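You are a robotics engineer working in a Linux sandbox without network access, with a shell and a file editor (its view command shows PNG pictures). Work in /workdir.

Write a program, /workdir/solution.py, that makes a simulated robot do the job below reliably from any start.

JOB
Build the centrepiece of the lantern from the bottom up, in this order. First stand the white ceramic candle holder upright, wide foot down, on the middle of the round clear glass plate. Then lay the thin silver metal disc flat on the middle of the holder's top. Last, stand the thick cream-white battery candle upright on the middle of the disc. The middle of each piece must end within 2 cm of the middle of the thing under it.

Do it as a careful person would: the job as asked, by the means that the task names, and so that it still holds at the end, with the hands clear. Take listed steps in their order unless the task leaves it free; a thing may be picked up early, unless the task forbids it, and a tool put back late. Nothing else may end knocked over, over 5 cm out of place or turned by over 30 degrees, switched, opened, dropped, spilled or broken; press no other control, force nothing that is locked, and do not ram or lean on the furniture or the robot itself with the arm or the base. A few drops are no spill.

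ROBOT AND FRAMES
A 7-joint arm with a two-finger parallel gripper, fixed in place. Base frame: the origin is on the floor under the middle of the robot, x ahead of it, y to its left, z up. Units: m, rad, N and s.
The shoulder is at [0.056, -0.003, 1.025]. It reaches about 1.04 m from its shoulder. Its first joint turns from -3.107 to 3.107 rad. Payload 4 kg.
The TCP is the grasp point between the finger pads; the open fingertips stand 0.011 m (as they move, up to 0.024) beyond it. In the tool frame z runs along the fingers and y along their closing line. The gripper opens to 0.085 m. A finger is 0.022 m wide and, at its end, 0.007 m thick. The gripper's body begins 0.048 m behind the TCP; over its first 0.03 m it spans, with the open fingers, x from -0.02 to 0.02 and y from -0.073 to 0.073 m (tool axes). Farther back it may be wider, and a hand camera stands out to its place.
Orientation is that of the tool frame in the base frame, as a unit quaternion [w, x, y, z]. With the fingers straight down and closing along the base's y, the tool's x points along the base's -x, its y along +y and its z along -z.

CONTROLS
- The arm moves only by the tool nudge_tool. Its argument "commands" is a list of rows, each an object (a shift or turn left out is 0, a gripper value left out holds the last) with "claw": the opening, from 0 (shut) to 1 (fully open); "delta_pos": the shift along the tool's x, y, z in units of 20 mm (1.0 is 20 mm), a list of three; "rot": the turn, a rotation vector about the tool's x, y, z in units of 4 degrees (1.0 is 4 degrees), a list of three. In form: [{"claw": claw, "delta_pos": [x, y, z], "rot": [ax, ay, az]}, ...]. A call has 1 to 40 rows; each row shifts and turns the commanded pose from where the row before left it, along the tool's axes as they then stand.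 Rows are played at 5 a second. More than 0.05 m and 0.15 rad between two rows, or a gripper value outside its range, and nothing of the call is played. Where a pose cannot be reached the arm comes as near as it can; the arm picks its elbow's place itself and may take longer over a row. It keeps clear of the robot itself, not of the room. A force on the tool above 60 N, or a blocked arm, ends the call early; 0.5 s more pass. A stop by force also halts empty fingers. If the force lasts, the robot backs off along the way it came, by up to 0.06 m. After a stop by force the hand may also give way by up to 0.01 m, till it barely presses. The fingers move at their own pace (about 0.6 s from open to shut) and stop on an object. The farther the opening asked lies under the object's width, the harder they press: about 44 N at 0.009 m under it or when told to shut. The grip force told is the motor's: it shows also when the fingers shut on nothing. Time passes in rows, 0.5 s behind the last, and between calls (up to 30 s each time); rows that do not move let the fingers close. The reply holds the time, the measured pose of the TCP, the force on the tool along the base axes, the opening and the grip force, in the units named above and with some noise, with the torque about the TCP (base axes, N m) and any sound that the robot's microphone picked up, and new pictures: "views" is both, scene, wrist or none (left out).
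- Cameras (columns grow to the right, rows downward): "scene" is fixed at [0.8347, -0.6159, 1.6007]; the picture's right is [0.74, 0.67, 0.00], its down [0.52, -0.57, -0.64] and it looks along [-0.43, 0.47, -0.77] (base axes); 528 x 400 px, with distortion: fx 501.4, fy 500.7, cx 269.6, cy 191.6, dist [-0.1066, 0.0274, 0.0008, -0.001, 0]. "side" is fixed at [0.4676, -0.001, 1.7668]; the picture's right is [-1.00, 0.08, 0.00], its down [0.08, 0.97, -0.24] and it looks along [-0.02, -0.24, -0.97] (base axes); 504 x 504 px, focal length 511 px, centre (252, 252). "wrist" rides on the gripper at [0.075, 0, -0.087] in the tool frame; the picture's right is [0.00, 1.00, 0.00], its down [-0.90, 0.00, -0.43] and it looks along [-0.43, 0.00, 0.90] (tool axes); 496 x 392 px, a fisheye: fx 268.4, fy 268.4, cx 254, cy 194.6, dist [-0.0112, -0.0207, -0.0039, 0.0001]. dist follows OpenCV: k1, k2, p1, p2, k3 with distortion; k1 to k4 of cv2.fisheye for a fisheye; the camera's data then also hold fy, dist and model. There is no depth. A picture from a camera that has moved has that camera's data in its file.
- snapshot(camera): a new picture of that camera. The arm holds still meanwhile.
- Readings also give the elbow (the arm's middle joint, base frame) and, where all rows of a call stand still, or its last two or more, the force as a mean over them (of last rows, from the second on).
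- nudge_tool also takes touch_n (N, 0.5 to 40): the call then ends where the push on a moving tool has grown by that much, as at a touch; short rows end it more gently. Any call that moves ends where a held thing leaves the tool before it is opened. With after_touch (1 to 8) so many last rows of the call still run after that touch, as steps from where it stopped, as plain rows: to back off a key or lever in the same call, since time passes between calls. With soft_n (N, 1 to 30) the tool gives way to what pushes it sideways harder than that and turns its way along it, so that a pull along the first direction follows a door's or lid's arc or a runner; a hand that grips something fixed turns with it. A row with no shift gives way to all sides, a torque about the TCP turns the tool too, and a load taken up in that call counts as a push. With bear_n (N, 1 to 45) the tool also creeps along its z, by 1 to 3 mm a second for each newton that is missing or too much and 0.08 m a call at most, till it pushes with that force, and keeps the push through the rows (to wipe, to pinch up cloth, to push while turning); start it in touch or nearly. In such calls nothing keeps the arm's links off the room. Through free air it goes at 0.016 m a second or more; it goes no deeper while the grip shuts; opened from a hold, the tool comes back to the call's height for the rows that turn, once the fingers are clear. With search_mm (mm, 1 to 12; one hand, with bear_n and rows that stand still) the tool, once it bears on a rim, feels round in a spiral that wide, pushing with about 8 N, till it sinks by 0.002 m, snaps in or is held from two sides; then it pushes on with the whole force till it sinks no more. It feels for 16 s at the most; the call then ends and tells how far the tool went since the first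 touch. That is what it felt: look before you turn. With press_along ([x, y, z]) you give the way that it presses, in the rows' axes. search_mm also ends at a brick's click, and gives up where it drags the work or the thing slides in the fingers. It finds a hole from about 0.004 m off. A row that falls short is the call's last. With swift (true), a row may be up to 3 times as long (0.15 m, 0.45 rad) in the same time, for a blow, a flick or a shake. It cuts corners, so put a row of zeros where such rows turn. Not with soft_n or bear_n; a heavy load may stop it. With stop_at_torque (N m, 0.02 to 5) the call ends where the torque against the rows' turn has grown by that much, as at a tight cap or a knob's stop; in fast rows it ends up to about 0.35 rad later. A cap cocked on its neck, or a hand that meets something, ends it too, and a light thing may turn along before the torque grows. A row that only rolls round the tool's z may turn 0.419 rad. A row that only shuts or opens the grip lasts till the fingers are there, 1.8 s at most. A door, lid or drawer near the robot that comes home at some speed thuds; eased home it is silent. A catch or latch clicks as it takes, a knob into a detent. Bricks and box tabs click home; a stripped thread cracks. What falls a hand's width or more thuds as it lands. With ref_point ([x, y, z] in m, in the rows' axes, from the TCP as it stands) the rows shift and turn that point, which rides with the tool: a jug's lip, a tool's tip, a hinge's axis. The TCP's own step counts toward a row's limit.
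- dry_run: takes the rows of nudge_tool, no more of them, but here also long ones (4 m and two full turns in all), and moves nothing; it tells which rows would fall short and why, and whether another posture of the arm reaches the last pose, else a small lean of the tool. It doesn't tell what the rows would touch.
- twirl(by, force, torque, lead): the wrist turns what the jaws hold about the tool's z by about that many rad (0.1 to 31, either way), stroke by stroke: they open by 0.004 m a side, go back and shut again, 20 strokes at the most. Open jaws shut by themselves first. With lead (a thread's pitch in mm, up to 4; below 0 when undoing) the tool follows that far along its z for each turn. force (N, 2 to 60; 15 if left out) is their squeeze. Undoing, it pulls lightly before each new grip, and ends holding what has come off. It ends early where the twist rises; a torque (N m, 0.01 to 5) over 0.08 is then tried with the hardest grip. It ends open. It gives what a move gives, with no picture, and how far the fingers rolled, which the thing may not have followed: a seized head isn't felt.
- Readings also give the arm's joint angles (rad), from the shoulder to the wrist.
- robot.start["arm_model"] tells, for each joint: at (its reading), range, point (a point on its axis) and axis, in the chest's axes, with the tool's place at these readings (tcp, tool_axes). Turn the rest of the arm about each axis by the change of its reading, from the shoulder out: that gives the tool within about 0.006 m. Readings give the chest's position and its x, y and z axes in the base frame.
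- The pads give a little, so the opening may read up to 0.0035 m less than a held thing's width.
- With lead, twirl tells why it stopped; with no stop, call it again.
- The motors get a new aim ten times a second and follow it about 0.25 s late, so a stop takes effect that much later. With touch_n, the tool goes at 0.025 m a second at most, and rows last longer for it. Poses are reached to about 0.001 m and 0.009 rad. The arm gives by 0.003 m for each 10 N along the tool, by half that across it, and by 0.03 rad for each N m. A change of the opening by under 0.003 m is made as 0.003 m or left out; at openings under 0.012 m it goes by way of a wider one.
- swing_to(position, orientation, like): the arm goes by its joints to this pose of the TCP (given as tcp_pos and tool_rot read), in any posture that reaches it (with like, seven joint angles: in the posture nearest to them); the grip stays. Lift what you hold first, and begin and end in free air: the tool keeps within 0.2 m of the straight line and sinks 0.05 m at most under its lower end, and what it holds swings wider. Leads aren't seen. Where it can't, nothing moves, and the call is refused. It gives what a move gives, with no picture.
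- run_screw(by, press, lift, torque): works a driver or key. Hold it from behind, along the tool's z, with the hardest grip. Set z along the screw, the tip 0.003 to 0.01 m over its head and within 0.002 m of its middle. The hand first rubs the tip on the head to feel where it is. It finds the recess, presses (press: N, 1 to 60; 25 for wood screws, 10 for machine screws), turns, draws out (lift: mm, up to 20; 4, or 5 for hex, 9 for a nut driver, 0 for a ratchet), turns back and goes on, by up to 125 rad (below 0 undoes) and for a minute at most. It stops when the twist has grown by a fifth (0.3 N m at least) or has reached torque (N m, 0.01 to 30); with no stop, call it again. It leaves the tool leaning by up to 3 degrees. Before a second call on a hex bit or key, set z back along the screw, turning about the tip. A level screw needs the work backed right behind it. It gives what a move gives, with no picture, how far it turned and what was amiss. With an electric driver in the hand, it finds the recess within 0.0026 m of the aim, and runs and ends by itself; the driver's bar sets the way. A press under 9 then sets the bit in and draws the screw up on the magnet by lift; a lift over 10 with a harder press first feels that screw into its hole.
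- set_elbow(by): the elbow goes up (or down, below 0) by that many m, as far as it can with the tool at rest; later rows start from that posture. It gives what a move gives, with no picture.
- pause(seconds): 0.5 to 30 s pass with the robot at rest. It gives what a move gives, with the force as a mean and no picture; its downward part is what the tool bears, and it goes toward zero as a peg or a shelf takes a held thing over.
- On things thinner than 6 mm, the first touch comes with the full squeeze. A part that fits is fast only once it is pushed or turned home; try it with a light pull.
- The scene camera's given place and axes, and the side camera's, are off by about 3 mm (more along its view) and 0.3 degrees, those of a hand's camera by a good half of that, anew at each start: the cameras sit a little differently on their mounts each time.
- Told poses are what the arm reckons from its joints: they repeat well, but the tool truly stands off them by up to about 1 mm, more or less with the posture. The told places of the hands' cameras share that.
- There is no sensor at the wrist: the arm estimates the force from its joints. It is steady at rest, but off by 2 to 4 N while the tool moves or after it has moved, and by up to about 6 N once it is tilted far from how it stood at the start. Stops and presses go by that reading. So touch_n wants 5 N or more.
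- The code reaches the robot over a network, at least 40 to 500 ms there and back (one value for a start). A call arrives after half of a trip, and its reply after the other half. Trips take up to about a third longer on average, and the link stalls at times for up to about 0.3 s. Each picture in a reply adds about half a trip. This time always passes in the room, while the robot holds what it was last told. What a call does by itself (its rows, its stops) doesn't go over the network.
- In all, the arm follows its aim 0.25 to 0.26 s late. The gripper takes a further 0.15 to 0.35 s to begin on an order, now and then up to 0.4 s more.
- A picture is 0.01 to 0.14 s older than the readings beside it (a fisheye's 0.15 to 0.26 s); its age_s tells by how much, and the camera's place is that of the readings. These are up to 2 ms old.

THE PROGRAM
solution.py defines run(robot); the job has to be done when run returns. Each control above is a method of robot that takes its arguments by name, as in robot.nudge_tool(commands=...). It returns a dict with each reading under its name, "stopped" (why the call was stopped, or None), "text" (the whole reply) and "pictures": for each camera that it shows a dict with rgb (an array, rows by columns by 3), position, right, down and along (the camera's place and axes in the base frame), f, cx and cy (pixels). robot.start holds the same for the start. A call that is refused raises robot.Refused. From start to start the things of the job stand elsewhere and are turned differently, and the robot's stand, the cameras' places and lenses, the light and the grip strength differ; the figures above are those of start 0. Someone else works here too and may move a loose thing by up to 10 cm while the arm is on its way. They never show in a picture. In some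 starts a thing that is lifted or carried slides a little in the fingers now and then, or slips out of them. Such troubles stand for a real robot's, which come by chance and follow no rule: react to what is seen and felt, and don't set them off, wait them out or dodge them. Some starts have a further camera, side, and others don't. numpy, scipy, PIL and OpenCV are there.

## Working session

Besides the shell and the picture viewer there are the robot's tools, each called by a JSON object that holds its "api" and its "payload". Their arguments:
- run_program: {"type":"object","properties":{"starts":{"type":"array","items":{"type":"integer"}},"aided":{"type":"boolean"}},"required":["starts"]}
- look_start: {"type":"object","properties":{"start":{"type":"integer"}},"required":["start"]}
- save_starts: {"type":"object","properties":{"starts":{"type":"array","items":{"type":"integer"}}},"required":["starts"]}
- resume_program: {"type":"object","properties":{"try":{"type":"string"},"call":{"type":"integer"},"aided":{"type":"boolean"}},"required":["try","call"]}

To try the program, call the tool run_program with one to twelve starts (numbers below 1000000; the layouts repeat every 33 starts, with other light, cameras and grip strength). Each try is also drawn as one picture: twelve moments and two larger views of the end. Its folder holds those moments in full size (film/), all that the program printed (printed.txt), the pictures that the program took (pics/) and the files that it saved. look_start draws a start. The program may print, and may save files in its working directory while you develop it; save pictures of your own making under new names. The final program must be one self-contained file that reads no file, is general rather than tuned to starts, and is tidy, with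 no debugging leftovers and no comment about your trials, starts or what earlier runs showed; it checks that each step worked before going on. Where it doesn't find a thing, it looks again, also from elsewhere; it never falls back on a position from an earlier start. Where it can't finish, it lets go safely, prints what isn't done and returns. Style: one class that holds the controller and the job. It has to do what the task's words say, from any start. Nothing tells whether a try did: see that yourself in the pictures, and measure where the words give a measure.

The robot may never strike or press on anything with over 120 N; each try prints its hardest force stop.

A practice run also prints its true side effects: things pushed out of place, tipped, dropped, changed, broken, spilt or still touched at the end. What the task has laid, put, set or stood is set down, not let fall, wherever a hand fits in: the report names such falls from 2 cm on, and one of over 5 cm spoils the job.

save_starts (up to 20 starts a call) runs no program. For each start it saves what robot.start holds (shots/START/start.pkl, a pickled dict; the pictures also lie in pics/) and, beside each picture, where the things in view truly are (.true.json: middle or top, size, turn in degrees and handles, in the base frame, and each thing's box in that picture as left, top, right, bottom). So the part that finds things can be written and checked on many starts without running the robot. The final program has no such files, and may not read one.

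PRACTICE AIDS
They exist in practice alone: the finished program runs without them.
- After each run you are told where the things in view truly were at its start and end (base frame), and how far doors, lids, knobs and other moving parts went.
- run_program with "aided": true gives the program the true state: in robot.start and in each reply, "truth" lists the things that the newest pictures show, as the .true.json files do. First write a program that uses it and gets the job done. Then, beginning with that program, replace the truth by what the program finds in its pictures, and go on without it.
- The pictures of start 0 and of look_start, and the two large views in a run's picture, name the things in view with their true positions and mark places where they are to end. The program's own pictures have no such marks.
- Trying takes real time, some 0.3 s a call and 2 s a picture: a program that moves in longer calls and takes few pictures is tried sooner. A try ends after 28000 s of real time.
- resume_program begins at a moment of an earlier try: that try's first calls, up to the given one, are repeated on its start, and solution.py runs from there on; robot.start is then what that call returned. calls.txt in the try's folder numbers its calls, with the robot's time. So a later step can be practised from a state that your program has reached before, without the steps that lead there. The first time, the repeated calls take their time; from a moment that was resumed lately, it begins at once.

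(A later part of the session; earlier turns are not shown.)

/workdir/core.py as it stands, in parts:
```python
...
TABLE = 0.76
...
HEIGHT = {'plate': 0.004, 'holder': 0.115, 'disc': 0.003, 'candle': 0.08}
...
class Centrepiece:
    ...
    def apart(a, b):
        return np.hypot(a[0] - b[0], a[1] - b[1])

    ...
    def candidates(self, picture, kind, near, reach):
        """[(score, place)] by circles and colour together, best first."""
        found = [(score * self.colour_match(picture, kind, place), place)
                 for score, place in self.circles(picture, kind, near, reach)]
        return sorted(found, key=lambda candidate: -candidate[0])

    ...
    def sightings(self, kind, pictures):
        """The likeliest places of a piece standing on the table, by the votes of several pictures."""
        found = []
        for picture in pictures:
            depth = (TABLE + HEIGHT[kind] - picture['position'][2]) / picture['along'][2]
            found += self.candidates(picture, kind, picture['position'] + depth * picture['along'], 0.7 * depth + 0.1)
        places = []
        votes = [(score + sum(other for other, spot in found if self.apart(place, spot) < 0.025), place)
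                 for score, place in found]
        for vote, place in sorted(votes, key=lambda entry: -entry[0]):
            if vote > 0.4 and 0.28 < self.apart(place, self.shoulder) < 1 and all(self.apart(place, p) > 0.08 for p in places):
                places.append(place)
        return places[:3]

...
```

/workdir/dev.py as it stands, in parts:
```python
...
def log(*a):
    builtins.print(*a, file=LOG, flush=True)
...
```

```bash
        return [[start, end]] + [[start, start + share * along + bow * aside, end]
                                 for share in (0.15, 0.6) for bow in (-0.14, -0.07, -0.03, 0.03, 0.07, 0.14)]

    def length(self, way):
        return sum(np.linalg.norm((b - a)[:3]) for a, b in zip(way, way[1:]))

    def track_cost(self, way):
        """How much clutter the disc passes over along a way."""
        track = np.concatenate([np.linspace(a[:3], b[:3], int(self.apart(a, b) / 0.015) + 2) for a, b in zip(way, way[1:])])
        under = np.concatenate([0.02 * CIRCLE[::60], 0.042 * CIRCLE[::30]])
        return 0.015 * len(track) * self.clutter(track[:, None] + under, 'disc')

    def spot_cost(self, spot):
        """How hard it would be to pick the disc up from this spot."""
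        grip = np.array([*spot[:2], TABLE + GRIP_HEIGHT['disc'], self.bearing(spot), DOWN])
        around = np.concatenate([radius * CIRCLE[::15] for radius in (0.015, 0.035, 0.055, 0.07)])
        crowding = sum(max(0, 0.15 - self.apart(spot, self.places[kind])) for kind in ('plate', 'holder', 'candle'))
        return min(3, self.reach_cost(grip)) + 8 * self.clutter(spot[:3] + around, 'disc') + 30 * crowding

    @staticmethod
    def cheapest(options, what):
        cost, *choice = min(options, key=lambda option: option[0])
        if cost >= 100:
            raise RuntimeError(f'there is no clear way to {what}')
        return choice

    # ---------------------------------------------------------------- the job

    def stand_holder(self):
        """Takes the holder by its stem from the side, and carries it low over the table to the plate."""
        self.find('candle')
        holder = self.find('holder')
        goals = self.grips('holder', self.places['plate'] + HEIGHT['holder'] * UP, 60)[:2]
        options = []
        for grip_cost, grip in self.grips('holder', holder, 110)[:5]:
            for goal_cost, goal in goals:
                low, high = 0.045 * RISE, 0.13 * RISE
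                for way in self.routes(grip + low, goal + low) + [[grip + high, goal + high, goal + low]]:
                    cost = self.way_cost([grip] + way, 'holder', carried=True) + 3 * self.length([grip] + way)
                    options.append((cost + grip_cost + goal_cost + 0.2 * abs(grip[3] - goal[3]), grip, way, goal))
        grip, way, goal = self.cheapest(options, 'carry the holder')
        above, entry, _ = self.approach('holder', grip)
        self.travel(above, bent_down=False)
        self.move(entry)
        self.confirm('holder', 0.012)
        self.move(grip, steps=0.015)
        self.confirm('holder', 0.012)
        self.take('holder')
        self.move(*way, steps=[0.012] + [0.022] * (len(way) - 1))
        self.put('holder', goal, early=0.02)
        self.places['holder'] = self.places['plate'] + HEIGHT['holder'] * UP

    def lay_disc(self):
        """Takes the disc by its rim from above, carries it low to beside the plate and lifts it onto the holder."""
        self.find('candle')
        disc, holder = self.find('disc'), self.places['holder']
        cost, grip = self.grips('disc', disc, 150)[0]
        if cost > 3 or self.apart(disc, self.places['plate']) < 0.135:
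            self.drag_disc(disc)
            return
        heading = self.bearing(holder) + np.clip(grip[3] - self.bearing(holder), -2.4, 2.4)
        goal = np.array([*(holder + GRIP_HEIGHT['disc'] * UP), heading, DOWN])
        lifted, over = grip + 0.038 * RISE, goal + 0.014 * RISE
        spots = [np.array([*(holder + radius * ray)[:2], lifted[2], heading, DOWN])
                 for radius in (0.16, 0.2) for ray in CIRCLE[::12]]
        options = []
        for spot in sorted(spots, key=lambda spot: self.spot_cost(spot) + 2 * self.apart(spot, disc))[:6]:
            onward = [self.at_height(spot, over[2]), over]
            for way in self.routes(lifted, spot):
                cost = self.way_cost(way + onward[:1], 'disc', carried=True) + self.spot_cost(spot)
                options.append((cost + 3 * self.length(way + onward) + 15 * self.track_cost(way), way + onward))
        way, = self.cheapest(options, 'carry the disc')

        # The rim is barely narrower than the open hand: land beside it and slide on, so that the fingers centre it.
        above, entry, _ = self.approach('disc', grip)
        self.travel(above)
        self.move(entry + 0.05 * RISE)
        self.places['disc'] = self.confirm('disc', 0.008)
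        grip[:2] = self.places['disc'][:2]
        entry = self.shifted(grip, ENTRY['disc'])
        self.move(entry + 0.01 * RISE, steps=0.015)
        self.confirm('disc', 0.004)
        self.touch_down(entry, early=0.0028)
        grip[2] = self.pose()[2]
        self.move(grip + 0.0007 * RISE, grip - 0.002 * RISE, steps=0.005)
        ahead = (self.confirm('disc', 0.009) - self.pose()[:3]) @ self.level(grip[3])
        self.take('disc')
        aside = [*(-ahead * self.level(heading)), 0, 0]
        self.move(*way[:-1], over + aside, steps=[0.013] + [0.04] * (len(way) - 1))
        self.put('disc', goal + aside, early=0.006)
        del self.places['disc']

    def drag_disc(self, disc):
        """Draws the disc with the fingertips to a spot where it can be gripped."""
        options = []
        for spot in (disc + length * ray for length in (0.04, 0.07, 0.1, 0.14) for ray in CIRCLE[::15]):
            squeeze = max(min(0.095, self.apart(disc, place)) - self.apart(point, place)
                          for place, _, _ in self.obstacles('disc') for point in np.linspace(disc, spot, 8))
            cost = self.spot_cost(spot) + 100 * self.track_cost([disc, spot]) + 300 * squeeze + 4 * self.apart(disc, spot)
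            options.append((cost, spot))
        spot, = self.cheapest(options, 'drag the disc')
        options = []
        for dip in np.radians([90, 70, 55, 42]):
            for turn in np.radians(np.arange(-120, 121, 20) * np.sin(dip) ** 2):
                way = [self.shifted(np.array([*place, self.bearing(disc) + turn, dip]), (0, 0, -NARROW_TIPS))
                       + 0.011 * np.cos(dip) * RISE for place in (disc, spot)]
                way.insert(0, self.at_height(way[0], TRAVEL))
                options.append((self.way_cost(way, 'disc') + 0.2 * abs(turn) + 0.5 * (DOWN - dip), *way))
        above, press, end = self.cheapest(options, 'reach the disc')
        self.travel(above)
        self.move(press + 0.06 * RISE)
        self.confirm('disc', 0.012)
        self.grip(NARROW)
        self.move(press + 0.025 * RISE, steps=0.015)
        self.touch_down(press, early=0.025)
        self.move(end, steps=0.008, bear_n=8, press_along=(self.axes(press).T @ -UP).tolist())
        self.move(end + 0.03 * RISE, steps=0.012)
        self.places['disc'] = spot

    def centre_disc(self):
        """Pushes a disc that overhangs the holder's top to its middle, stopping short of the holder's rim."""
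        disc, holder = self.places['disc'], self.places['holder']
        out = (disc - holder) * [1, 1, 0] / self.apart(disc, holder)
        turn = (np.arctan2(out[1], out[0]) - self.bearing(holder) + DOWN) % np.pi - DOWN
        start, end = (np.array([*(point + (NARROW_TIPS - 0.005) * UP), self.bearing(holder) + turn, DOWN])
                      for point in (self.at_height(disc + 0.064 * out, holder[2]), holder + 0.0565 * out))
        self.grip(NARROW)
        self.travel(self.at_height(start, TRAVEL))
        self.move(start + 0.02 * RISE, start, end, end + [*(0.01 * out), 0, 0], steps=(0.035, 0.007, 0.003, 0.005))

    def stand_candle(self, candle):
        """Takes the candle well above its switch, lifts it over the disc and lowers it until it bears."""
        goal_cost, goal = self.grips('candle', self.places['disc'] + HEIGHT['candle'] * UP, 0)[0]
        options = []
        for cost, grip in self.grips('candle', candle, 60):
            way = [self.at_height(grip, goal[2] + 0.04), goal + 0.04 * RISE]
            options.append((cost + goal_cost + self.way_cost(way, 'candle'), grip, way))
        grip, way = self.cheapest(options, 'carry the candle')
        above, entry, _ = self.approach('candle', grip)
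        self.travel(above)
        self.move(entry)
        self.confirm('candle', 0.005)
        self.move(grip, steps=0.015)
        self.confirm('candle', 0.007)
        self.take('candle')
        self.move(grip + 0.015 * RISE, *way, steps=(0.008, 0.035, 0.035))

        # The candle may have slid in the fingers: find its rim at each height that it could have.
        picture, tcp = self.look(), self.pose()[:3]
        rims = [found for slide in np.arange(-0.003, 0.04, 0.002) for found in self.circles(
            picture, 'candle', tcp + (HEIGHT['candle'] - GRIP_HEIGHT['candle'] - slide) * UP, 0.015)[:1]]
        score, rim = max(rims, key=lambda found: found[0], default=(0, None))
        if score > 0.3:
            goal[:3] = self.places['disc'] + HEIGHT['candle'] * UP + tcp - rim
        self.put('candle', goal, early=0.04)

    def inspect(self):
        """Looks at the stack from above; returns the lowest piece that is not in place, and its place if it is on top."""
        self.table_views = []
        plate = self.find('plate', 0.42)
        picture = self.pictures['wrist']
        tops = np.cumsum([HEIGHT[kind] for kind in UNDER])
        seen = {kind: self.locate(picture, kind, plate + top * UP, 0.09) for kind, top in zip(UNDER, tops)}
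        if seen['candle'] is not None and 'disc' in self.places:
            seen['disc'] = self.places['disc']  # hidden under the candle
        if seen['disc'] is not None and 'holder' in self.places:
            rim = self.circles(picture, 'holder', self.places['holder'], 0.006)
            if seen['candle'] is not None or (rim and rim[0][0] > 0.25):
                seen['holder'] = self.places['holder']  # its rim would be confused with that of the disc
        self.places.update({kind: place for kind, place in seen.items() if place is not None})
        for kind, under in UNDER.items():
            fell = kind != 'disc' and kind not in self.set_down_gently
            if seen[kind] is None or fell or self.apart(seen[kind], self.places[under]) > TOLERANCE:
                return kind, seen[kind]
        return None, None

    def build(self):
        """Works on the lowest piece that is not in place until a look shows the whole stack; returns what is left."""
        kind = 'holder'
        while True:
            try:
                self.tries[kind] += 1
                before = kind
                kind, place = self.inspect()
                if kind is None:
                    return []
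                if kind != before:
                    self.tries[kind] += 1
                if self.tries[kind] > TRIES[kind]:
                    break
                if kind == 'holder':
                    self.stand_holder()
                elif kind == 'candle':
                    self.stand_candle(self.find('candle') if place is None else place)
                elif place is None:
                    self.lay_disc()
                else:
                    self.centre_disc()
            except (RuntimeError, self.robot.Refused) as trouble:
                print(f'Trouble with the {kind}: {trouble}')
                if self.tries[kind] > TRIES[kind]:
                    break
            except LookupError as trouble:
                print(f'Giving up: {trouble}')
                break
            finally:
                self.let_go()
        return list(UNDER)[list(UNDER).index(kind):]


def run(robot):
    left = Centrepiece(robot).build()
    for kind in left:
        print(f'Not done: the {kind} is not on the middle of the {UNDER[kind]}.')
    if not left:
        print('The centrepiece is built.')
E
cat > dev.py <<'E'


# ======================= development wrapper (not part of the final program)
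import pickle, builtins, time, traceback
LOG = open('log.txt', 'w')
NAMES = {'holder': 'candle holder', 'disc': 'metal disc', 'candle': 'battery candle', 'plate': 'round glass plate'}
np.set_printoptions(precision=4, suppress=True, linewidth=200)
def log(*a):
    builtins.print(*a, file=LOG, flush=True)
def print(*a):
    log('##', *a); builtins.print(str(a[0])[:90])


class Dev(Centrepiece):
    def __init__(self, robot):
        self.truth = {}; self.shots = []
        super().__init__(robot)
        self.note(robot.start)
        if NO_SIDE: self.pictures.pop('side', None)

    def note(self, rep):
        for t in rep.get('truth') or []:
            for k, n in NAMES.items():
                if t['name'] == n and ('centre' in t or k == 'plate'):
                    t = dict(t); t['pos'] = np.array(t.get('centre') or t['top'])
                    self.truth[k] = t

    def tr(self, k):
        t = self.truth.get(k)
        return (t['pos'], t.get('tilt')) if t else ''

    def err(self, k, p):
        return np.round((p[:2] - self.truth[k]['pos'][:2]) * 1000, 1) if k in self.truth and p is not None else ''

    def look(self, camera='wrist'):
        rep = self.robot.snapshot(camera=camera); self.note(rep)
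        tag = '/'.join(f.name for f in traceback.extract_stack()[-4:-1])
        self.shots.append(dict(tag=tag, cam=camera, pic=rep['pictures'][camera], pose=self.pose(), truth=dict(self.truth), places=dict(self.places)))
        log(f' look #{len(self.shots) - 1}', camera, tag)
        self.pictures[camera] = self.developed(rep['pictures'][camera])
        return self.pictures[camera]

    def play(self, rows, **o):
        s = super().play(rows, **o); r = self.state
        log('  play', len(rows), list(o), self.pose(), 'F', r['force'], 'w', r['width'], r['finger_force'], 'q', np.round(r['joint angles'], 1), 't', r['clock'], (s or '')[:70],
            [l[:60] for l in r['text'].split('\n') if 'sound' in l or 'hear' in l] or '')
        return s

    def swing(self, pose, bent_down):
        log('  swing', pose, np.round(self.posture(pose, bent_down), 1)); super().swing(pose, bent_down); log('   ->', self.state['joint angles'])

    def locate(self, picture, kind, near, reach):
        f = self.candidates(picture, kind, near, reach)
        p = super().locate(picture, kind, near, reach)
        log('   locate', kind, 'z%.3f' % near[2], [round(float(s), 2) for s, _ in f[:2]], p, self.err(kind, p))
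        return p

    def confirm(self, kind, reach):
        try:
            return super().confirm(kind, reach)
        finally:
            f = self.circles(self.pictures['wrist'], kind, self.places[kind], reach + 0.004)
            log('   confirm', kind, f and (round(float(f[0][0]), 2), np.round((f[0][1] - self.places[kind])[:2] * 1000, 1), self.err(kind, f[0][1])), self.tr(kind))

    def cheapest(self, options, what):
        best = min(options, key=lambda o: o[0]); log('  plan', what, round(best[0], 2), str([np.round(b, 3) for b in best[1:]]).replace('\n', '').replace('array', '').replace(' ', ''))
        return super().cheapest(options, what)

    def grips(self, kind, place, most):
        g = super().grips(kind, place, most); log('  grips', kind, [(round(float(c), 1), round(float(p[3] - self.bearing(place)), 1)) for c, p in g[:3]]); return g

    def touch_down(self, goal, early):
        try:
            super().touch_down(goal, early)
        finally:
            log('   touch above %.1f' % ((self.pose()[2] - goal[2]) * 1000), goal)

    def inspect(self):
        r = super().inspect(); log('INSPECT', r, self.tries, [self.tr(k) for k in NAMES]); return r

    def drag_disc(self, disc):
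        print('drag'); super().drag_disc(disc)

    def centre_disc(self):
        print('centre'); super().centre_disc()

NO_SIDE = False
JOB = Dev
#HOOK


def run(robot):
    job = JOB(robot)
    try:
        left = job.build()
        print(f'left {left} t {job.state["clock"]:.0f}')
    finally:
        pickle.dump(job.shots, open('shots.pkl', 'wb'))
E
cat > mk.sh <<'E'
#!/bin/bash
# mk.sh [hook.py] : development build ; mk.sh final : clean program
cd /workdir
if [ "$1" = final ]; then cp core.py solution.py; else
python - "$1" <<'P'
import sys
d=open('dev.py').read()
if sys.argv[1]: d=d.replace('#HOOK',open(sys.argv[1]).read())
open('solution.py','w').write(open('core.py').read()+d)
P
fi
python -m py_compile solution.py
E
chmod +x mk.sh; ./mk.sh
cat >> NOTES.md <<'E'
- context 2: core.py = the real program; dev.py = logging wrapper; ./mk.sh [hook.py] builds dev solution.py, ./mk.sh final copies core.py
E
cat > t4.py <<'E'
from data import *; from core import *
import time,types
np.set_printoptions(precision=2,suppress=True,linewidth=200)
t0=time.time(); bad=0
for i,s,th in starts():
    for cams in (('scene','wrist'),('scene','side','wrist')):
        j=Centrepiece(types.SimpleNamespace(start=s))
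        for k in RINGS:
            g=j.sightings(k,[j.pictures[c] for c in cams])
            ok=[j.apart(p,th[k])<.03 for p in g]
            if not ok or not ok[0]: print(i,len(cams),k,ok,[p[:2] for p in g],th[k])
print(time.time()-t0)
E
python t4.py
```

```text
1 2 holder [np.False_, np.False_, np.False_] [array([ 0.19, -0.36]), array([ 0.43, -0.74]), array([ 0.05, -0.42])] [ 0.33 -0.58]
7 2 holder [np.False_, np.True_, np.False_] [array([ 0.51, -0.34]), array([ 0.39, -0.43]), array([ 0.78, -0.29])] [ 0.39 -0.43]
7 2 disc [np.False_, np.True_] [array([ 0.89, -0.37]), array([ 0.54, -0.43])] [ 0.54 -0.43]
8 2 candle [np.False_, np.False_] [array([ 0.38, -0.76]), array([ 0.59, -0.2 ])] [ 0.42 -0.71]
9 2 holder [np.False_, np.True_, np.False_] [array([ 0.49, -0.19]), array([ 0.43, -0.47]), array([ 0.54, -0.4 ])] [ 0.43 -0.47]
12 2 holder [np.False_, np.False_] [array([ 0.6 , -0.43]), array([ 0.56, -0.28])] [ 0.42 -0.29]
14 2 candle [np.False_, np.False_, np.False_] [array([ 0.69, -0.37]), array([0.76, 0.09]), array([ 0.83, -0.05])] [ 0.7  -0.31]
16 2 holder [np.False_, np.True_, np.False_] [array([ 0.23, -0.55]), array([ 0.31, -0.59]), array([ 0.51, -0.41])] [ 0.31 -0.58]
28 2 holder [np.False_] [array([ 0.22, -0.56])] [ 0.17 -0.61]
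105 2 holder [np.False_, np.False_] [array([ 0.15, -0.59]), array([ 0.28, -0.43])] [ 0.18 -0.36]
106 2 holder [np.False_] [array([ 0.64, -0.36])] [ 0.39 -0.43]
113 2 candle [np.False_, np.False_, np.False_] [array([ 0.7 , -0.37]), array([0.37, 0.09]), array([0.47, 0.13])] [ 0.7  -0.31]
114 2 candle [np.False_, np.True_, np.False_] [array([ 0.34, -0.77]), array([ 0.41, -0.71]), array([ 0.31, -0.69])] [ 0.42 -0.71]
115 2 holder [np.False_, np.True_, np.False_] [array([ 0.18, -0.61]), array([ 0.31, -0.59]), array([ 0.04, -0.61])] [ 0.31 -0.58]
116 2 candle [np.False_, np.True_, np.False_] [array([ 0.47, -0.02]), array([ 0.32, -0.69]), array([ 0.58, -0.16])] [ 0.33 -0.69]
118 2 holder [np.False_, np.False_, np.True_] [array([ 0.45, -0.83]), array([ 0.27, -0.5 ]), array([ 0.07, -0.67])] [ 0.07 -0.68]
127 2 holder [np.False_, np.False_] [array([ 0.14, -0.5 ]), array([ 0.23, -0.39])] [ 0.17 -0.61]
127 2 candle [np.False_, np.False_, np.False_] [array([0.41, 0.05]), array([0.41, 0.14]), array([ 0.73, -0.57])] [ 0.37 -0.67]
5138 2 holder [np.False_, np.True_, np.False_] [array([ 0.28, -0.65]), array([ 0.17, -0.48]), array([ 0.29, -0.51])] [ 0.17 -0.48]
158.13098788261414
```

```bash
cd /workdir; python - <<'E'
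s=open('core.py').read()
a=s.index("        found = []\n        for picture in pictures:"); b=s.index("        for vote, place in sorted(votes")
s=s[:a]+'''        lists, places = [], []
        for picture in pictures:
            depth = (TABLE + HEIGHT[kind] - picture['position'][2]) / picture['along'][2]
            lists.append(self.candidates(picture, kind, picture['position'] + depth * picture['along'], 0.7 * depth + 0.1))
        votes = [(sum(max([0] + [score for score, spot in found if self.apart(place, spot) < 0.025]) for found in lists), place)
                 for _, place in sum(lists, [])]
'''+s[b:]
s=s.replace("if vote > 0.4 and","if vote > 0.25 and")
open('core.py','w').write(s)
E
./mk.sh
```

```text
(no output)
```

{"api": "run_program", "payload": {"starts": [1,5,8], "aided": true}}

```text
start 1: the program ran to its end; ended at 196 s after 116 calls; force stops 0; side effects: led candle tipped; led candle was dropped, not set down; picture: runs/012_start1/film.png
truly, at the start (base frame, m): candle holder middle [0.327, -0.584, 0.818], turned -34.0 degrees; round glass plate top [0.475, -0.446, 0.764], turned -45.0 degrees; metal disc middle [0.128, -0.441, 0.762], turned 179.0 degrees; battery candle middle [0.382, -0.679, 0.811], turned -45.0 degrees; metal disc top [0.128, -0.441, 0.763], turned 179.0 degrees
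truly, at the end (base frame, m): candle holder middle [0.477, -0.451, 0.822], turned -5.0 degrees; round glass plate top [0.475, -0.446, 0.764], turned -45.0 degrees; metal disc middle [0.477, -0.453, 0.882], turned 178.0 degrees; battery candle middle [0.332, -0.736, 0.796], turned -22.0 degrees; metal disc top [0.477, -0.453, 0.883], turned 178.0 degrees
truly, parts that move: loaded glue stick slides from 0 (shut) to 134 (open) mm: 0 at the start, 0 to 0 on the way, 0 at the end; battery candle button slides from 0 (shut) to 3 (open) mm: -0 at the start, -0 to -0 on the way, -0 at the end; glue gun trigger turns from 0 (shut) to 20 (open) degrees: -0 at the start, -0 to -0 on the way, -0 at the end; glue gun stand turns from 0 (shut) to 120 (open) degrees: -0 at the start, -0 to -0 on the way, -0 at the end
Trouble with the holder: the holder is not where it was
Trouble with the candle: stopped in row 6: the held thing left the tool; the commanded pos
Giving up: the candle is nowhere to be seen
left ['candle'] t 196

start 5: the program ran to its end; ended at 304 s after 153 calls; force stops 0; side effects: none; picture: runs/012_start5/film.png
truly, at the start (base frame, m): candle holder middle [0.159, -0.463, 0.818], turned -137.0 degrees; round glass plate top [0.439, -0.552, 0.764], turned -45.0 degrees; metal disc middle [0.083, -0.687, 0.762], turned 7.0 degrees; battery candle middle [0.299, -0.753, 0.811], turned 135.0 degrees; metal disc top [0.083, -0.687, 0.763], turned 7.0 degrees
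truly, at the end (base frame, m): candle holder middle [0.44, -0.552, 0.822], turned -123.0 degrees; round glass plate top [0.439, -0.552, 0.764], turned -45.0 degrees; metal disc middle [0.445, -0.545, 0.882], turned 8.0 degrees; battery candle middle [0.317, -0.754, 0.811], turned 139.0 degrees; metal disc top [0.445, -0.545, 0.883], turned 8.0 degrees; round glass plate middle [0.439, -0.552, 0.762], turned -45.0 degrees; wooden slat middle [0.367, -0.41, 0.773], turned 56.0 degrees; wooden slat middle [0.565, -0.474, 0.773], turned -50.0 degrees; wooden slat middle [0.572, -0.448, 0.773], turned -50.0 degrees; wooden slat middle [0.486, -0.704, 0.773], turned 51.0 degrees; adhesive tube cap middle [0.307, -0.311, 0.779], turned -54.0 degrees; craft adhesive tube middle [0.357, -0.274, 0.771], turned -54.0 degrees; loaded glue stick middle [0.603, -0.857, 0.918], slid to 0.0 (shut 0.0, open 0.134); hot glue gun middle [0.568, -0.877, 0.792], turned 29.0 degrees
truly, parts that move: loaded glue stick slides from 0 (shut) to 134 (open) mm: 0 at the start, 0 to 0 on the way, 0 at the end; glue gun trigger turns from 0 (shut) to 20 (open) degrees: -0 at the start, -0 to -0 on the way, -0 at the end
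Trouble with the holder: the holder is not where it was
Trouble with the candle: nothing was felt under the hand
Trouble with the candle: nothing was felt under the hand
Trouble with the candle: nothing was felt under the hand
Trouble with the candle: nothing was felt under the hand
Trouble with the candle: nothing was felt under the hand
Trouble with the candle: nothing was felt under the hand
left ['candle'] t 304

start 8: the program ran to its end; ended at 184 s after 93 calls; force stops 0; side effects: none; picture: runs/012_start8/film.png
truly, at the start (base frame, m): candle holder middle [0.228, -0.513, 0.818], turned -58.0 degrees; round glass plate top [0.51, -0.482, 0.764], turned -45.0 degrees; metal disc middle [0.046, -0.754, 0.762], turned 38.0 degrees; battery candle middle [0.417, -0.714, 0.811], turned -45.0 degrees; metal disc top [0.046, -0.754, 0.763], turned 38.0 degrees
truly, at the end (base frame, m): candle holder middle [0.51, -0.479, 0.822], turned -53.0 degrees; round glass plate top [0.51, -0.482, 0.764], turned -45.0 degrees; metal disc middle [0.51, -0.48, 0.882], turned 46.0 degrees; battery candle middle [0.512, -0.483, 0.935], turned -37.0 degrees; metal disc top [0.51, -0.48, 0.883], turned 46.0 degrees; round glass plate middle [0.51, -0.482, 0.762], turned -45.0 degrees; wooden slat middle [0.438, -0.34, 0.773], turned 56.0 degrees; wooden slat middle [0.636, -0.403, 0.773], turned -50.0 degrees; wooden slat middle [0.642, -0.378, 0.773], turned -50.0 degrees; wooden slat middle [0.556, -0.633, 0.773], turned 51.0 degrees; adhesive tube cap middle [0.378, -0.24, 0.779], turned -54.0 degrees; craft adhesive tube middle [0.428, -0.203, 0.771], turned -54.0 degrees; loaded glue stick middle [0.674, -0.787, 0.918], slid to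 0.0 (shut 0.0, open 0.134); hot glue gun middle [0.638, -0.806, 0.792], turned 29.0 degrees; small wooden block middle [0.283, -0.714, 0.765], turned 35.0 degrees
truly, parts that move: loaded glue stick slides from 0 (shut) to 134 (open) mm: 0 at the start, 0 to 0 on the way, 0 at the end; battery candle button slides from 0 (shut) to 3 (open) mm: -0 at the start, -0 to -0 on the way, -0 at the end; glue gun trigger turns from 0 (shut) to 20 (open) degrees: -0 at the start, -0 to -0 on the way, -0 at the end; glue gun stand turns from 0 (shut) to 120 (open) degrees: -0 at the start, -0 to -0 on the way, -0 at the end
drag
drag
left [] t 183
```

```bash
cd /workdir; cat > lg.sh <<'E'
#!/bin/bash
# lg.sh rundir [from-pattern] [n]: compact log
sed -e 's/array//g; s/  */ /g; s/ q \[[^]]*\]//; s/stopped in row/row/; s/the force on the tool changed by as.*/TOUCH/' /workdir/runs/$1/log.txt | if [ -n "$2" ]; then grep -m1 -A${3:-40} -e "$2"; else cat; fi | cut -c1-210
E
chmod +x lg.sh; ./lg.sh 012_start1 | head -150
```

```text
 play 22 [] [ 0.4522 -0.4198 1.0693 -0.817 1.1364] F [-0.3, 1.1, -1.1] w 0.0851 0.0 t 5.6 
 look #0 wrist inspect/find/look_over
 locate plate z0.764 [0.54, 0.21] [ 0.4753 -0.4491 0.764 ] [ 0.3 -3.1]
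 locate holder z0.879 [0.01, 0.0] None 
 locate disc z0.882 [0.0, 0.0] None 
 locate candle z0.962 [0.16, 0.14] None 
INSPECT ('holder', None) {'holder': 1, 'disc': 0, 'candle': 0} [(([ 0.327, -0.584, 0.818]), 0), (([ 0.128, -0.441, 0.762]), 0), (([ 0.382, -0.679, 0.811]), 0), (([ 0.475, -0.446, 0.762]), 0)]
 play 8 [] [ 0.3638 -0.6466 1.0207 -1.1318 1.1318] F [0.9, 0.1, -1.1] w 0.0851 0.1 t 8.8 
 look #1 wrist stand_holder/find/look_over
 locate candle z0.840 [0.68, 0.19] [ 0.3837 -0.6803 0.84 ] [ 1.7 -1.3]
 play 3 [] [ 0.3138 -0.5538 1.0188 -1.1397 1.1341] F [1.0, 1.8, -1.5] w 0.0851 0.1 t 11.1 
 look #2 wrist stand_holder/find/look_over
 locate holder z0.875 [0.8, 0.39] [ 0.3263 -0.5882 0.875 ] [-0.7 -4.2]
 grips holder [(0.2, -0.7), (0.2, 0.7), (0.3, -0.9)]
 grips holder [(0.2, 0.5), (0.3, 0.7), (0.4, -0.5)]
 plan carry the holder 1.69 [([0.326,-0.588,0.828,-0.622,0.349]),([[0.326,-0.588,0.873,-0.622,0.349],[0.475,-0.449,0.877,-0.126,0.349]]),([0.475,-0.449,0.832,-0.126,0.349])]
 swing [ 0.2575 -0.5389 0.99 -0.6221 0.3491] [-1.7 0.6 0. 2.1 1.3 -1. -0.5]
 -> [-1.674, 0.576, 0.003, 2.1, 1.257, -1.03, -0.469]
 play 4 [] [ 0.2581 -0.538 0.8587 -0.6167 0.3493] F [0.9, 0.5, -1.6] w 0.0851 0.5 t 19.5 
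 look #3 wrist stand_holder/confirm/confirm
 confirm holder [] (([ 0.3 , -0.518, 0.825]), 10)
## Trouble with the holder: the holder is not where it was
 play 1 [] [ 0.2579 -0.538 0.8589 -0.6167 0.3493] F [0.8, 0.9, -1.3] w 0.0851 1.2 t 20.6 
 play 12 [] [ 0.1887 -0.4895 1.01 -0.6155 0.3529] F [1.1, -0.4, -2.3] w 0.0851 0.2 t 23.7 
 swing [ 0.4541 -0.4262 1.0695 -0.8245 1.1345] [-0.8 0.3 0. 1.4 -0. 0.9 -0. ]
 -> [-0.819, 0.346, 0.012, 1.452, -0.005, 0.908, 0.003]
 look #4 wrist inspect/find/look_over
 locate plate z0.764 [0.6, 0.19] [ 0.4753 -0.4508 0.764 ] [ 0.3 -4.8]
 locate holder z0.879 [0.01, 0.01] None 
 locate disc z0.882 [0.0, 0.0] None 
 locate candle z0.962 [0.17, 0.16] None 
INSPECT ('holder', None) {'holder': 2, 'disc': 0, 'candle': 0} [(([ 0.243, -0.47 , 0.818]), 0), (([ 0.128, -0.441, 0.762]), 0), (([ 0.382, -0.679, 0.811]), 0), (([ 0.475, -0.446, 0.762]), 0)]
 play 8 [] [ 0.3708 -0.6529 1.0192 -1.124 1.1409] F [0.9, -1.0, -1.4] w 0.0851 0.1 t 33.4 
 look #5 wrist stand_holder/find/look_over
 locate candle z0.840 [0.77, 0.21] [ 0.3837 -0.6815 0.84 ] [ 1.7 -2.5]
 play 4 [] [ 0.3134 -0.5588 1.0194 -1.1484 1.1272] F [2.2, 0.6, 0.5] w 0.0851 0.0 t 35.4 
 look #6 wrist stand_holder/find/look_over
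 locate holder z0.875 [0.42, 0.1] None 
 look #7 scene stand_holder/find/guesses
 look #8 wrist stand_holder/find/guesses
 look #9 side stand_holder/find/guesses
 play 5 [] [ 0.2281 -0.4424 1.0189 -1.2055 1.1263] F [0.0, -1.7, -1.1] w 0.0851 0.0 t 38.8 
 look #10 wrist stand_holder/find/look_over
 locate holder z0.875 [0.81, 0.03] [ 0.2411 -0.4743 0.875 ] [-1.9 -4.3]
 grips holder [(0.1, 0.7), (0.1, 0.9), (0.2, 1.0)]
 grips holder [(0.1, 0.9), (0.2, 1.0), (0.2, 1.2)]
 plan carry the holder 1.05 [([0.241,-0.474,0.828,-0.333,0.349]),([[0.241,-0.474,0.873,-0.333,0.349],[0.475,-0.451,0.877,-0.128,0.349]]),([0.475,-0.451,0.832,-0.128,0.349])]
 swing [ 0.1611 -0.4466 0.99 -0.3334 0.3491] [-2. 0.6 0. 2. 1.9 -1.3 -0.5]
 -> [-2.042, 0.607, -0.012, 2.032, 1.852, -1.323, -0.518]
 play 4 [] [ 0.1604 -0.4472 0.8581 -0.3288 0.3486] F [3.0, 0.2, -2.1] w 0.0851 0.0 t 48.3 
 look #11 wrist stand_holder/confirm/confirm
 confirm holder (0.61, ([0.8, 1.6]), ([-1.1, -2.7])) (([ 0.243, -0.47 , 0.818]), 0)
 play 7 [] [ 0.2408 -0.4733 0.8283 -0.3288 0.3514] F [-0.8, 0.7, -2.5] w 0.0851 0.1 t 50.6 
 look #12 wrist stand_holder/confirm/confirm
 confirm holder (0.64, ([2.4, 2.4]), ([ 0.5, -1.9])) (([ 0.243, -0.47 , 0.818]), 0)
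 play 1 [] [ 0.2408 -0.4733 0.8285 -0.3366 0.3508] F [-0.4, 0.9, -3.3] w 0.0423 40.1 t 53.1 
 play 15 [] [ 0.476 -0.4504 0.8752 -0.13 0.3545] F [-0.3, 0.0, -2.1] w 0.0423 40.5 t 56.8 
 play 21 ['touch_n'] [ 0.4753 -0.4513 0.8326 -0.1282 0.3477] F [0.6, -0.4, -4.1] w 0.0423 40.9 t 61.5 row 20: TOUCH
 touch above 0.6 [ 0.4753 -0.4508 0.832 -0.1283 0.3491]
 play 1 [] [ 0.4753 -0.4513 0.8326 -0.1282 0.3477] F [1.3, -0.7, -4.2] w 0.0848 0.0 t 63.5 
 play 13 [] [ 0.391 -0.4403 1.0098 -0.1294 0.3492] F [2.3, -0.5, -1.3] w 0.0848 0.1 t 66.8 
 swing [ 0.4541 -0.4279 1.0695 -0.8264 1.1345] [-0.8 0.4 0. 1.4 -0. 0.9 -0. ]
 -> [-0.846, 0.353, -0.024, 1.442, 0.01, 0.911, -0.005]
 look #13 wrist inspect/find/look_over
 locate plate z0.764 [0.6, 0.29] [ 0.4753 -0.4491 0.764 ] [ 0.3 -3.1]
 locate holder z0.879 [0.76, 0.0] [ 0.4777 -0.4541 0.879 ] [ 0.7 -3.1]
 locate disc z0.882 [0.13, 0.0] None 
 locate candle z0.962 [0.2, 0.18] None 
INSPECT ('disc', None) {'holder': 3, 'disc': 0, 'candle': 0} [(([ 0.477, -0.451, 0.822]), 0), (([ 0.128, -0.441, 0.762]), 0), (([ 0.382, -0.679, 0.811]), 0), (([ 0.475, -0.446, 0.762]), 0)]
 play 8 [] [ 0.3706 -0.653 1.0196 -1.1255 1.1368] F [-0.1, 0.3, -0.7] w 0.0848 0.0 t 78.0 
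 look #14 wrist lay_disc/find/look_over
 locate candle z0.840 [0.8, 0.2] [ 0.3837 -0.6815 0.84 ] [ 1.7 -2.5]
 play 10 [] [ 0.1206 -0.4086 1.0184 -1.4236 1.1346] F [2.2, -0.9, -0.8] w 0.0848 0.1 t 81.6 
 look #15 wrist lay_disc/find/look_over
 locate disc z0.763 [0.93, 0.02] [ 0.1272 -0.4429 0.763 ] [-0.8 -1.9]
 grips disc [(0.2, 0.7), (0.6, -1.9), (0.6, -2.1)]
 plan carry the disc 1.54 [([[0.127,-0.443,0.809,-0.722,1.571],[0.295,-0.535,0.809,-0.722,1.571],[0.295,-0.535,0.904,-0.722,1.571],[0.478,-0.454,0.904,-0.722,1.571]])]
 play 8 [] [ 0.1059 -0.4243 0.9902 -0.7239 1.572 ] F [0.5, 3.0, -1.0] w 0.0848 0.1 t 84.5 
 play 5 [] [ 0.1064 -0.4252 0.8208 -0.7257 1.5712] F [1.8, 0.8, -1.1] w 0.0848 0.0 t 87.0 
 look #16 wrist lay_disc/confirm/confirm
 confirm disc (0.93, ([ 0.8, -0.8]), ([-0. , -2.7])) (([ 0.128, -0.441, 0.762]), 0)
 play 3 [] [ 0.1056 -0.4255 0.7811 -0.7257 1.5729] F [0.6, 0.1, -0.2] w 0.0848 0.0 t 88.5 
 look #17 wrist lay_disc/confirm/confirm
 confirm disc (0.93, ([0. , 1.6]), ([-0. , -1.1])) (([ 0.128, -0.441, 0.762]), 0)
 play 13 ['touch_n'] [ 0.1077 -0.425 0.7711 -0.7175 1.5708] F [1.8, 1.0, 0.6] w 0.0851 0.4 t 91.5 row 10: TOUCH
 touch above 0.1 [ 0.1069 -0.4252 0.771 -0.7222 1.5708]
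 play 7 [] [ 0.1281 -0.4443 0.7708 -0.7175 1.5708] F [-0.6, 3.0, 4.4] w 0.0851 1.6 t 93.5 
 look #18 wrist lay_disc/confirm/confirm
 confirm disc (0.84, ([-0.8, -0.8]), ([-0.8, -2.5])) (([ 0.128, -0.442, 0.762]), 0)
 play 1 [] [ 0.1284 -0.4448 0.7722 -0.7239 1.5689] F [0.5, 1.5, 7.0] w 0.0829 18.6 t 95.1 
 play 17 [] [ 0.4778 -0.4523 0.9001 -0.7175 1.5713] F [0.7, 0.2, -0.8] w 0.0829 17.3 t 99.2 
 play 13 ['touch_n'] [ 0.4784 -0.4545 0.8923 -0.7257 1.5689] F [0.3, 0.3, 0.6] w 0.0829 17.2 t 101.5 row 8: TOUCH
 touch above 2.3 [ 0.4782 -0.4544 0.89 -0.7222 1.5708]
 play 1 [] [ 0.4784 -0.4545 0.8923 -0.7257 1.5689] F [0.4, 0.2, 0.2] w 0.0851 0.2 t 102.9 
 play 6 [] [ 0.4781 -0.4542 1.0104 -0.7283 1.5689] F [1.5, 1.4, -0.6] w 0.0851 0.1 t 104.8 
 play 5 [] [ 0.4542 -0.4266 1.0684 -0.8198 1.1368] F [0.5, -0.2, -1.3] w 0.0851 0.0 t 106.4 
 look #19 wrist inspect/find/look_over
 locate plate z0.764 [0.57, 0.27] [ 0.4753 -0.4491 0.764 ] [ 0.3 -3.1]
 locate holder z0.879 [0.49, 0.0] [ 0.4765 -0.4565 0.879 ] [-0.5 -5.5]
 locate disc z0.882 [0.86, 0.0] [ 0.4789 -0.4577 0.882 ] [ 1.9 -4.7]
 locate candle z0.962 [0.17, 0.17] None 
INSPECT ('candle', None) {'holder': 3, 'disc': 2, 'candle': 0} [(([ 0.477, -0.451, 0.822]), 0), (([ 0.477, -0.453, 0.882]), 0), (([ 0.382, -0.679, 0.811]), 0), (([ 0.475, -0.446, 0.762]), 0)]
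 play 8 [] [ 0.3706 -0.6533 1.0198 -1.1286 1.1384] F [1.7, 1.1, -1.0] w 0.0851 0.1 t 109.2 
 look #20 wrist build/find/look_over
 locate candle z0.840 [0.78, 0.19] [ 0.3837 -0.6815 0.84 ] [ 1.7 -2.5]
 grips candle [(0.1, 0.0)]
 grips candle [(0.2, 0.3), (0.2, 0.5), (0.2, 0.2)]
 plan carry the candle 0.33 [([0.384,-0.681,0.815,-0.778,0.96]),([[0.384,-0.681,0.977,-0.778,0.96],[0.479,-0.458,0.977,-0.83,0.96]])]
 play 4 [] [ 0.3459 -0.6456 0.9902 -0.7793 0.9571] F [0.9, 1.0, -1.6] w 0.0851 0.0 t 111.2 
 play 3 [] [ 0.3474 -0.6453 0.8886 -0.7804 0.9587] F [1.6, 2.3, -0.9] w 0.0851 0.0 t 112.5 
 look #21 wrist stand_candle/confirm/confirm
 confirm candle (0.7, ([-2.4, -0.8]), ([-0.7, -3.3])) (([ 0.382, -0.679, 0.811]), 0)
 play 6 [] [ 0.3849 -0.6814 0.8136 -0.7801 0.9611] F [0.3, -1.3, -0.1] w 0.0851 0.0 t 114.6 
 look #22 wrist stand_candle/confirm/confirm
 confirm candle (0.56, ([-2.4, -0.8]), ([-0.7, -3.3])) (([ 0.382, -0.679, 0.811]), 0)
 play 1 [] [ 0.3843 -0.6814 0.8147 -0.7708 0.9603] F [0.2, -0.6, 0.1] w 0.0725 37.0 t 116.2 
 play 14 [] [ 0.3841 -0.6805 0.9398 -0.7806 0.9604] F [2.2, -0.3, -0.1] w 0.0624 0.0 t 118.1 row 6: the held thing left the tool; the commanded pose is 
## Trouble with the candle: row 6: the held thing left the tool; the commanded pose is now the measured one
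 play 1 [] [ 0.3841 -0.6806 0.94 -0.7806 0.9604] F [1.9, -0.4, -0.2] w 0.0851 0.1 t 119.4 
 play 9 [] [ 0.3469 -0.6443 1.0133 -0.7806 0.9604] F [1.5, 0.7, -2.2] w 0.0851 0.1 t 121.9 
 play 8 [] [ 0.4548 -0.4266 1.0701 -0.8204 1.1303] F [0.1, 2.6, -0.8] w 0.0851 0.1 t 124.3 
 look #23 wrist inspect/find/look_over
 locate plate z0.764 [0.64, 0.26] [ 0.4753 -0.4491 0.764 ] [ 0.3 -3.1]
 locate holder z0.879 [0.52, 0.0] [ 0.4765 -0.4553 0.879 ] [-0.5 -4.3]
 locate disc z0.882 [0.87, 0.0] [ 0.4789 -0.4565 0.882 ] [ 1.9 -3.5]
 locate candle z0.962 [0.18, 0.15] None 
INSPECT ('candle', None) {'holder': 3, 'disc': 2, 'candle': 2} [(([ 0.477, -0.451, 0.822]), 0), (([ 0.477, -0.453, 0.882]), 0), (([ 0.332, -0.736, 0.796]), 90), (([ 0.475, -0.446, 0.762]), 0)]
 play 8 [] [ 0.369 -0.6527 1.0185 -1.1273 1.1414] F [2.2, 0.1, -2.3] w 0.0851 0.0 t 127.0 
 look #24 wrist build/find/look_over
 locate candle z0.840 [0.34, 0.33] None 
 look #25 scene build/find/guesses
 look #26 wrist build/find/guesses
 look #27 side build/find/guesses
 play 2 [] [ 0.3075 -0.6607 1.0161 -1.2172 0.9933] F [1.4, 1.4, -1.0] w 0.0851 0.1 t 129.9 
 look #28 wrist build/find/look_over
 locate candle z0.840 [0.39, 0.22] None 
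 play 9 [] [ 0.5231 -0.4616 1.0192 -0.7826 1.1329] F [0.4, 1.3, -0.2] w 0.0851 0.0 t 132.8 
 look #29 wrist build/find/look_over
 locate candle z0.840 [0.3, 0.24] None 
 play 5 [] [ 0.3787 -0.551 1.0191 -1.0476 1.135 ] F [1.4, 0.1, -1.0] w 0.0851 0.1 t 134.9 
 look #30 wrist build/find/look_over
 locate candle z0.840 [0.32, 0.31] None 
 play 5 [] [ 0.5147 -0.491 1.0981 -0.8253 1.1388] F [1.7, 1.1, -0.6] w 0.0851 0.0 t 137.0 
 look #31 wrist find/guesses/look_over
 play 6 [] [ 0.691 -0.4577 1.0165 -0.6231 0.8497] F [0.8, 1.4, -2.3] w 0.0851 0.1 t 140.0 
 look #32 wrist build/find/look_over
 locate candle z0.840 [0.3, 0.25] None 
 play 8 [] [ 0.5237 -0.666 1.015 -0.9617 0.86 ] F [1.4, -0.2, -2.1] w 0.0851 0.0 t 143.4 
 look #33 wrist build/find/look_over
 locate candle z0.840 [0.32, 0.3] None 
```

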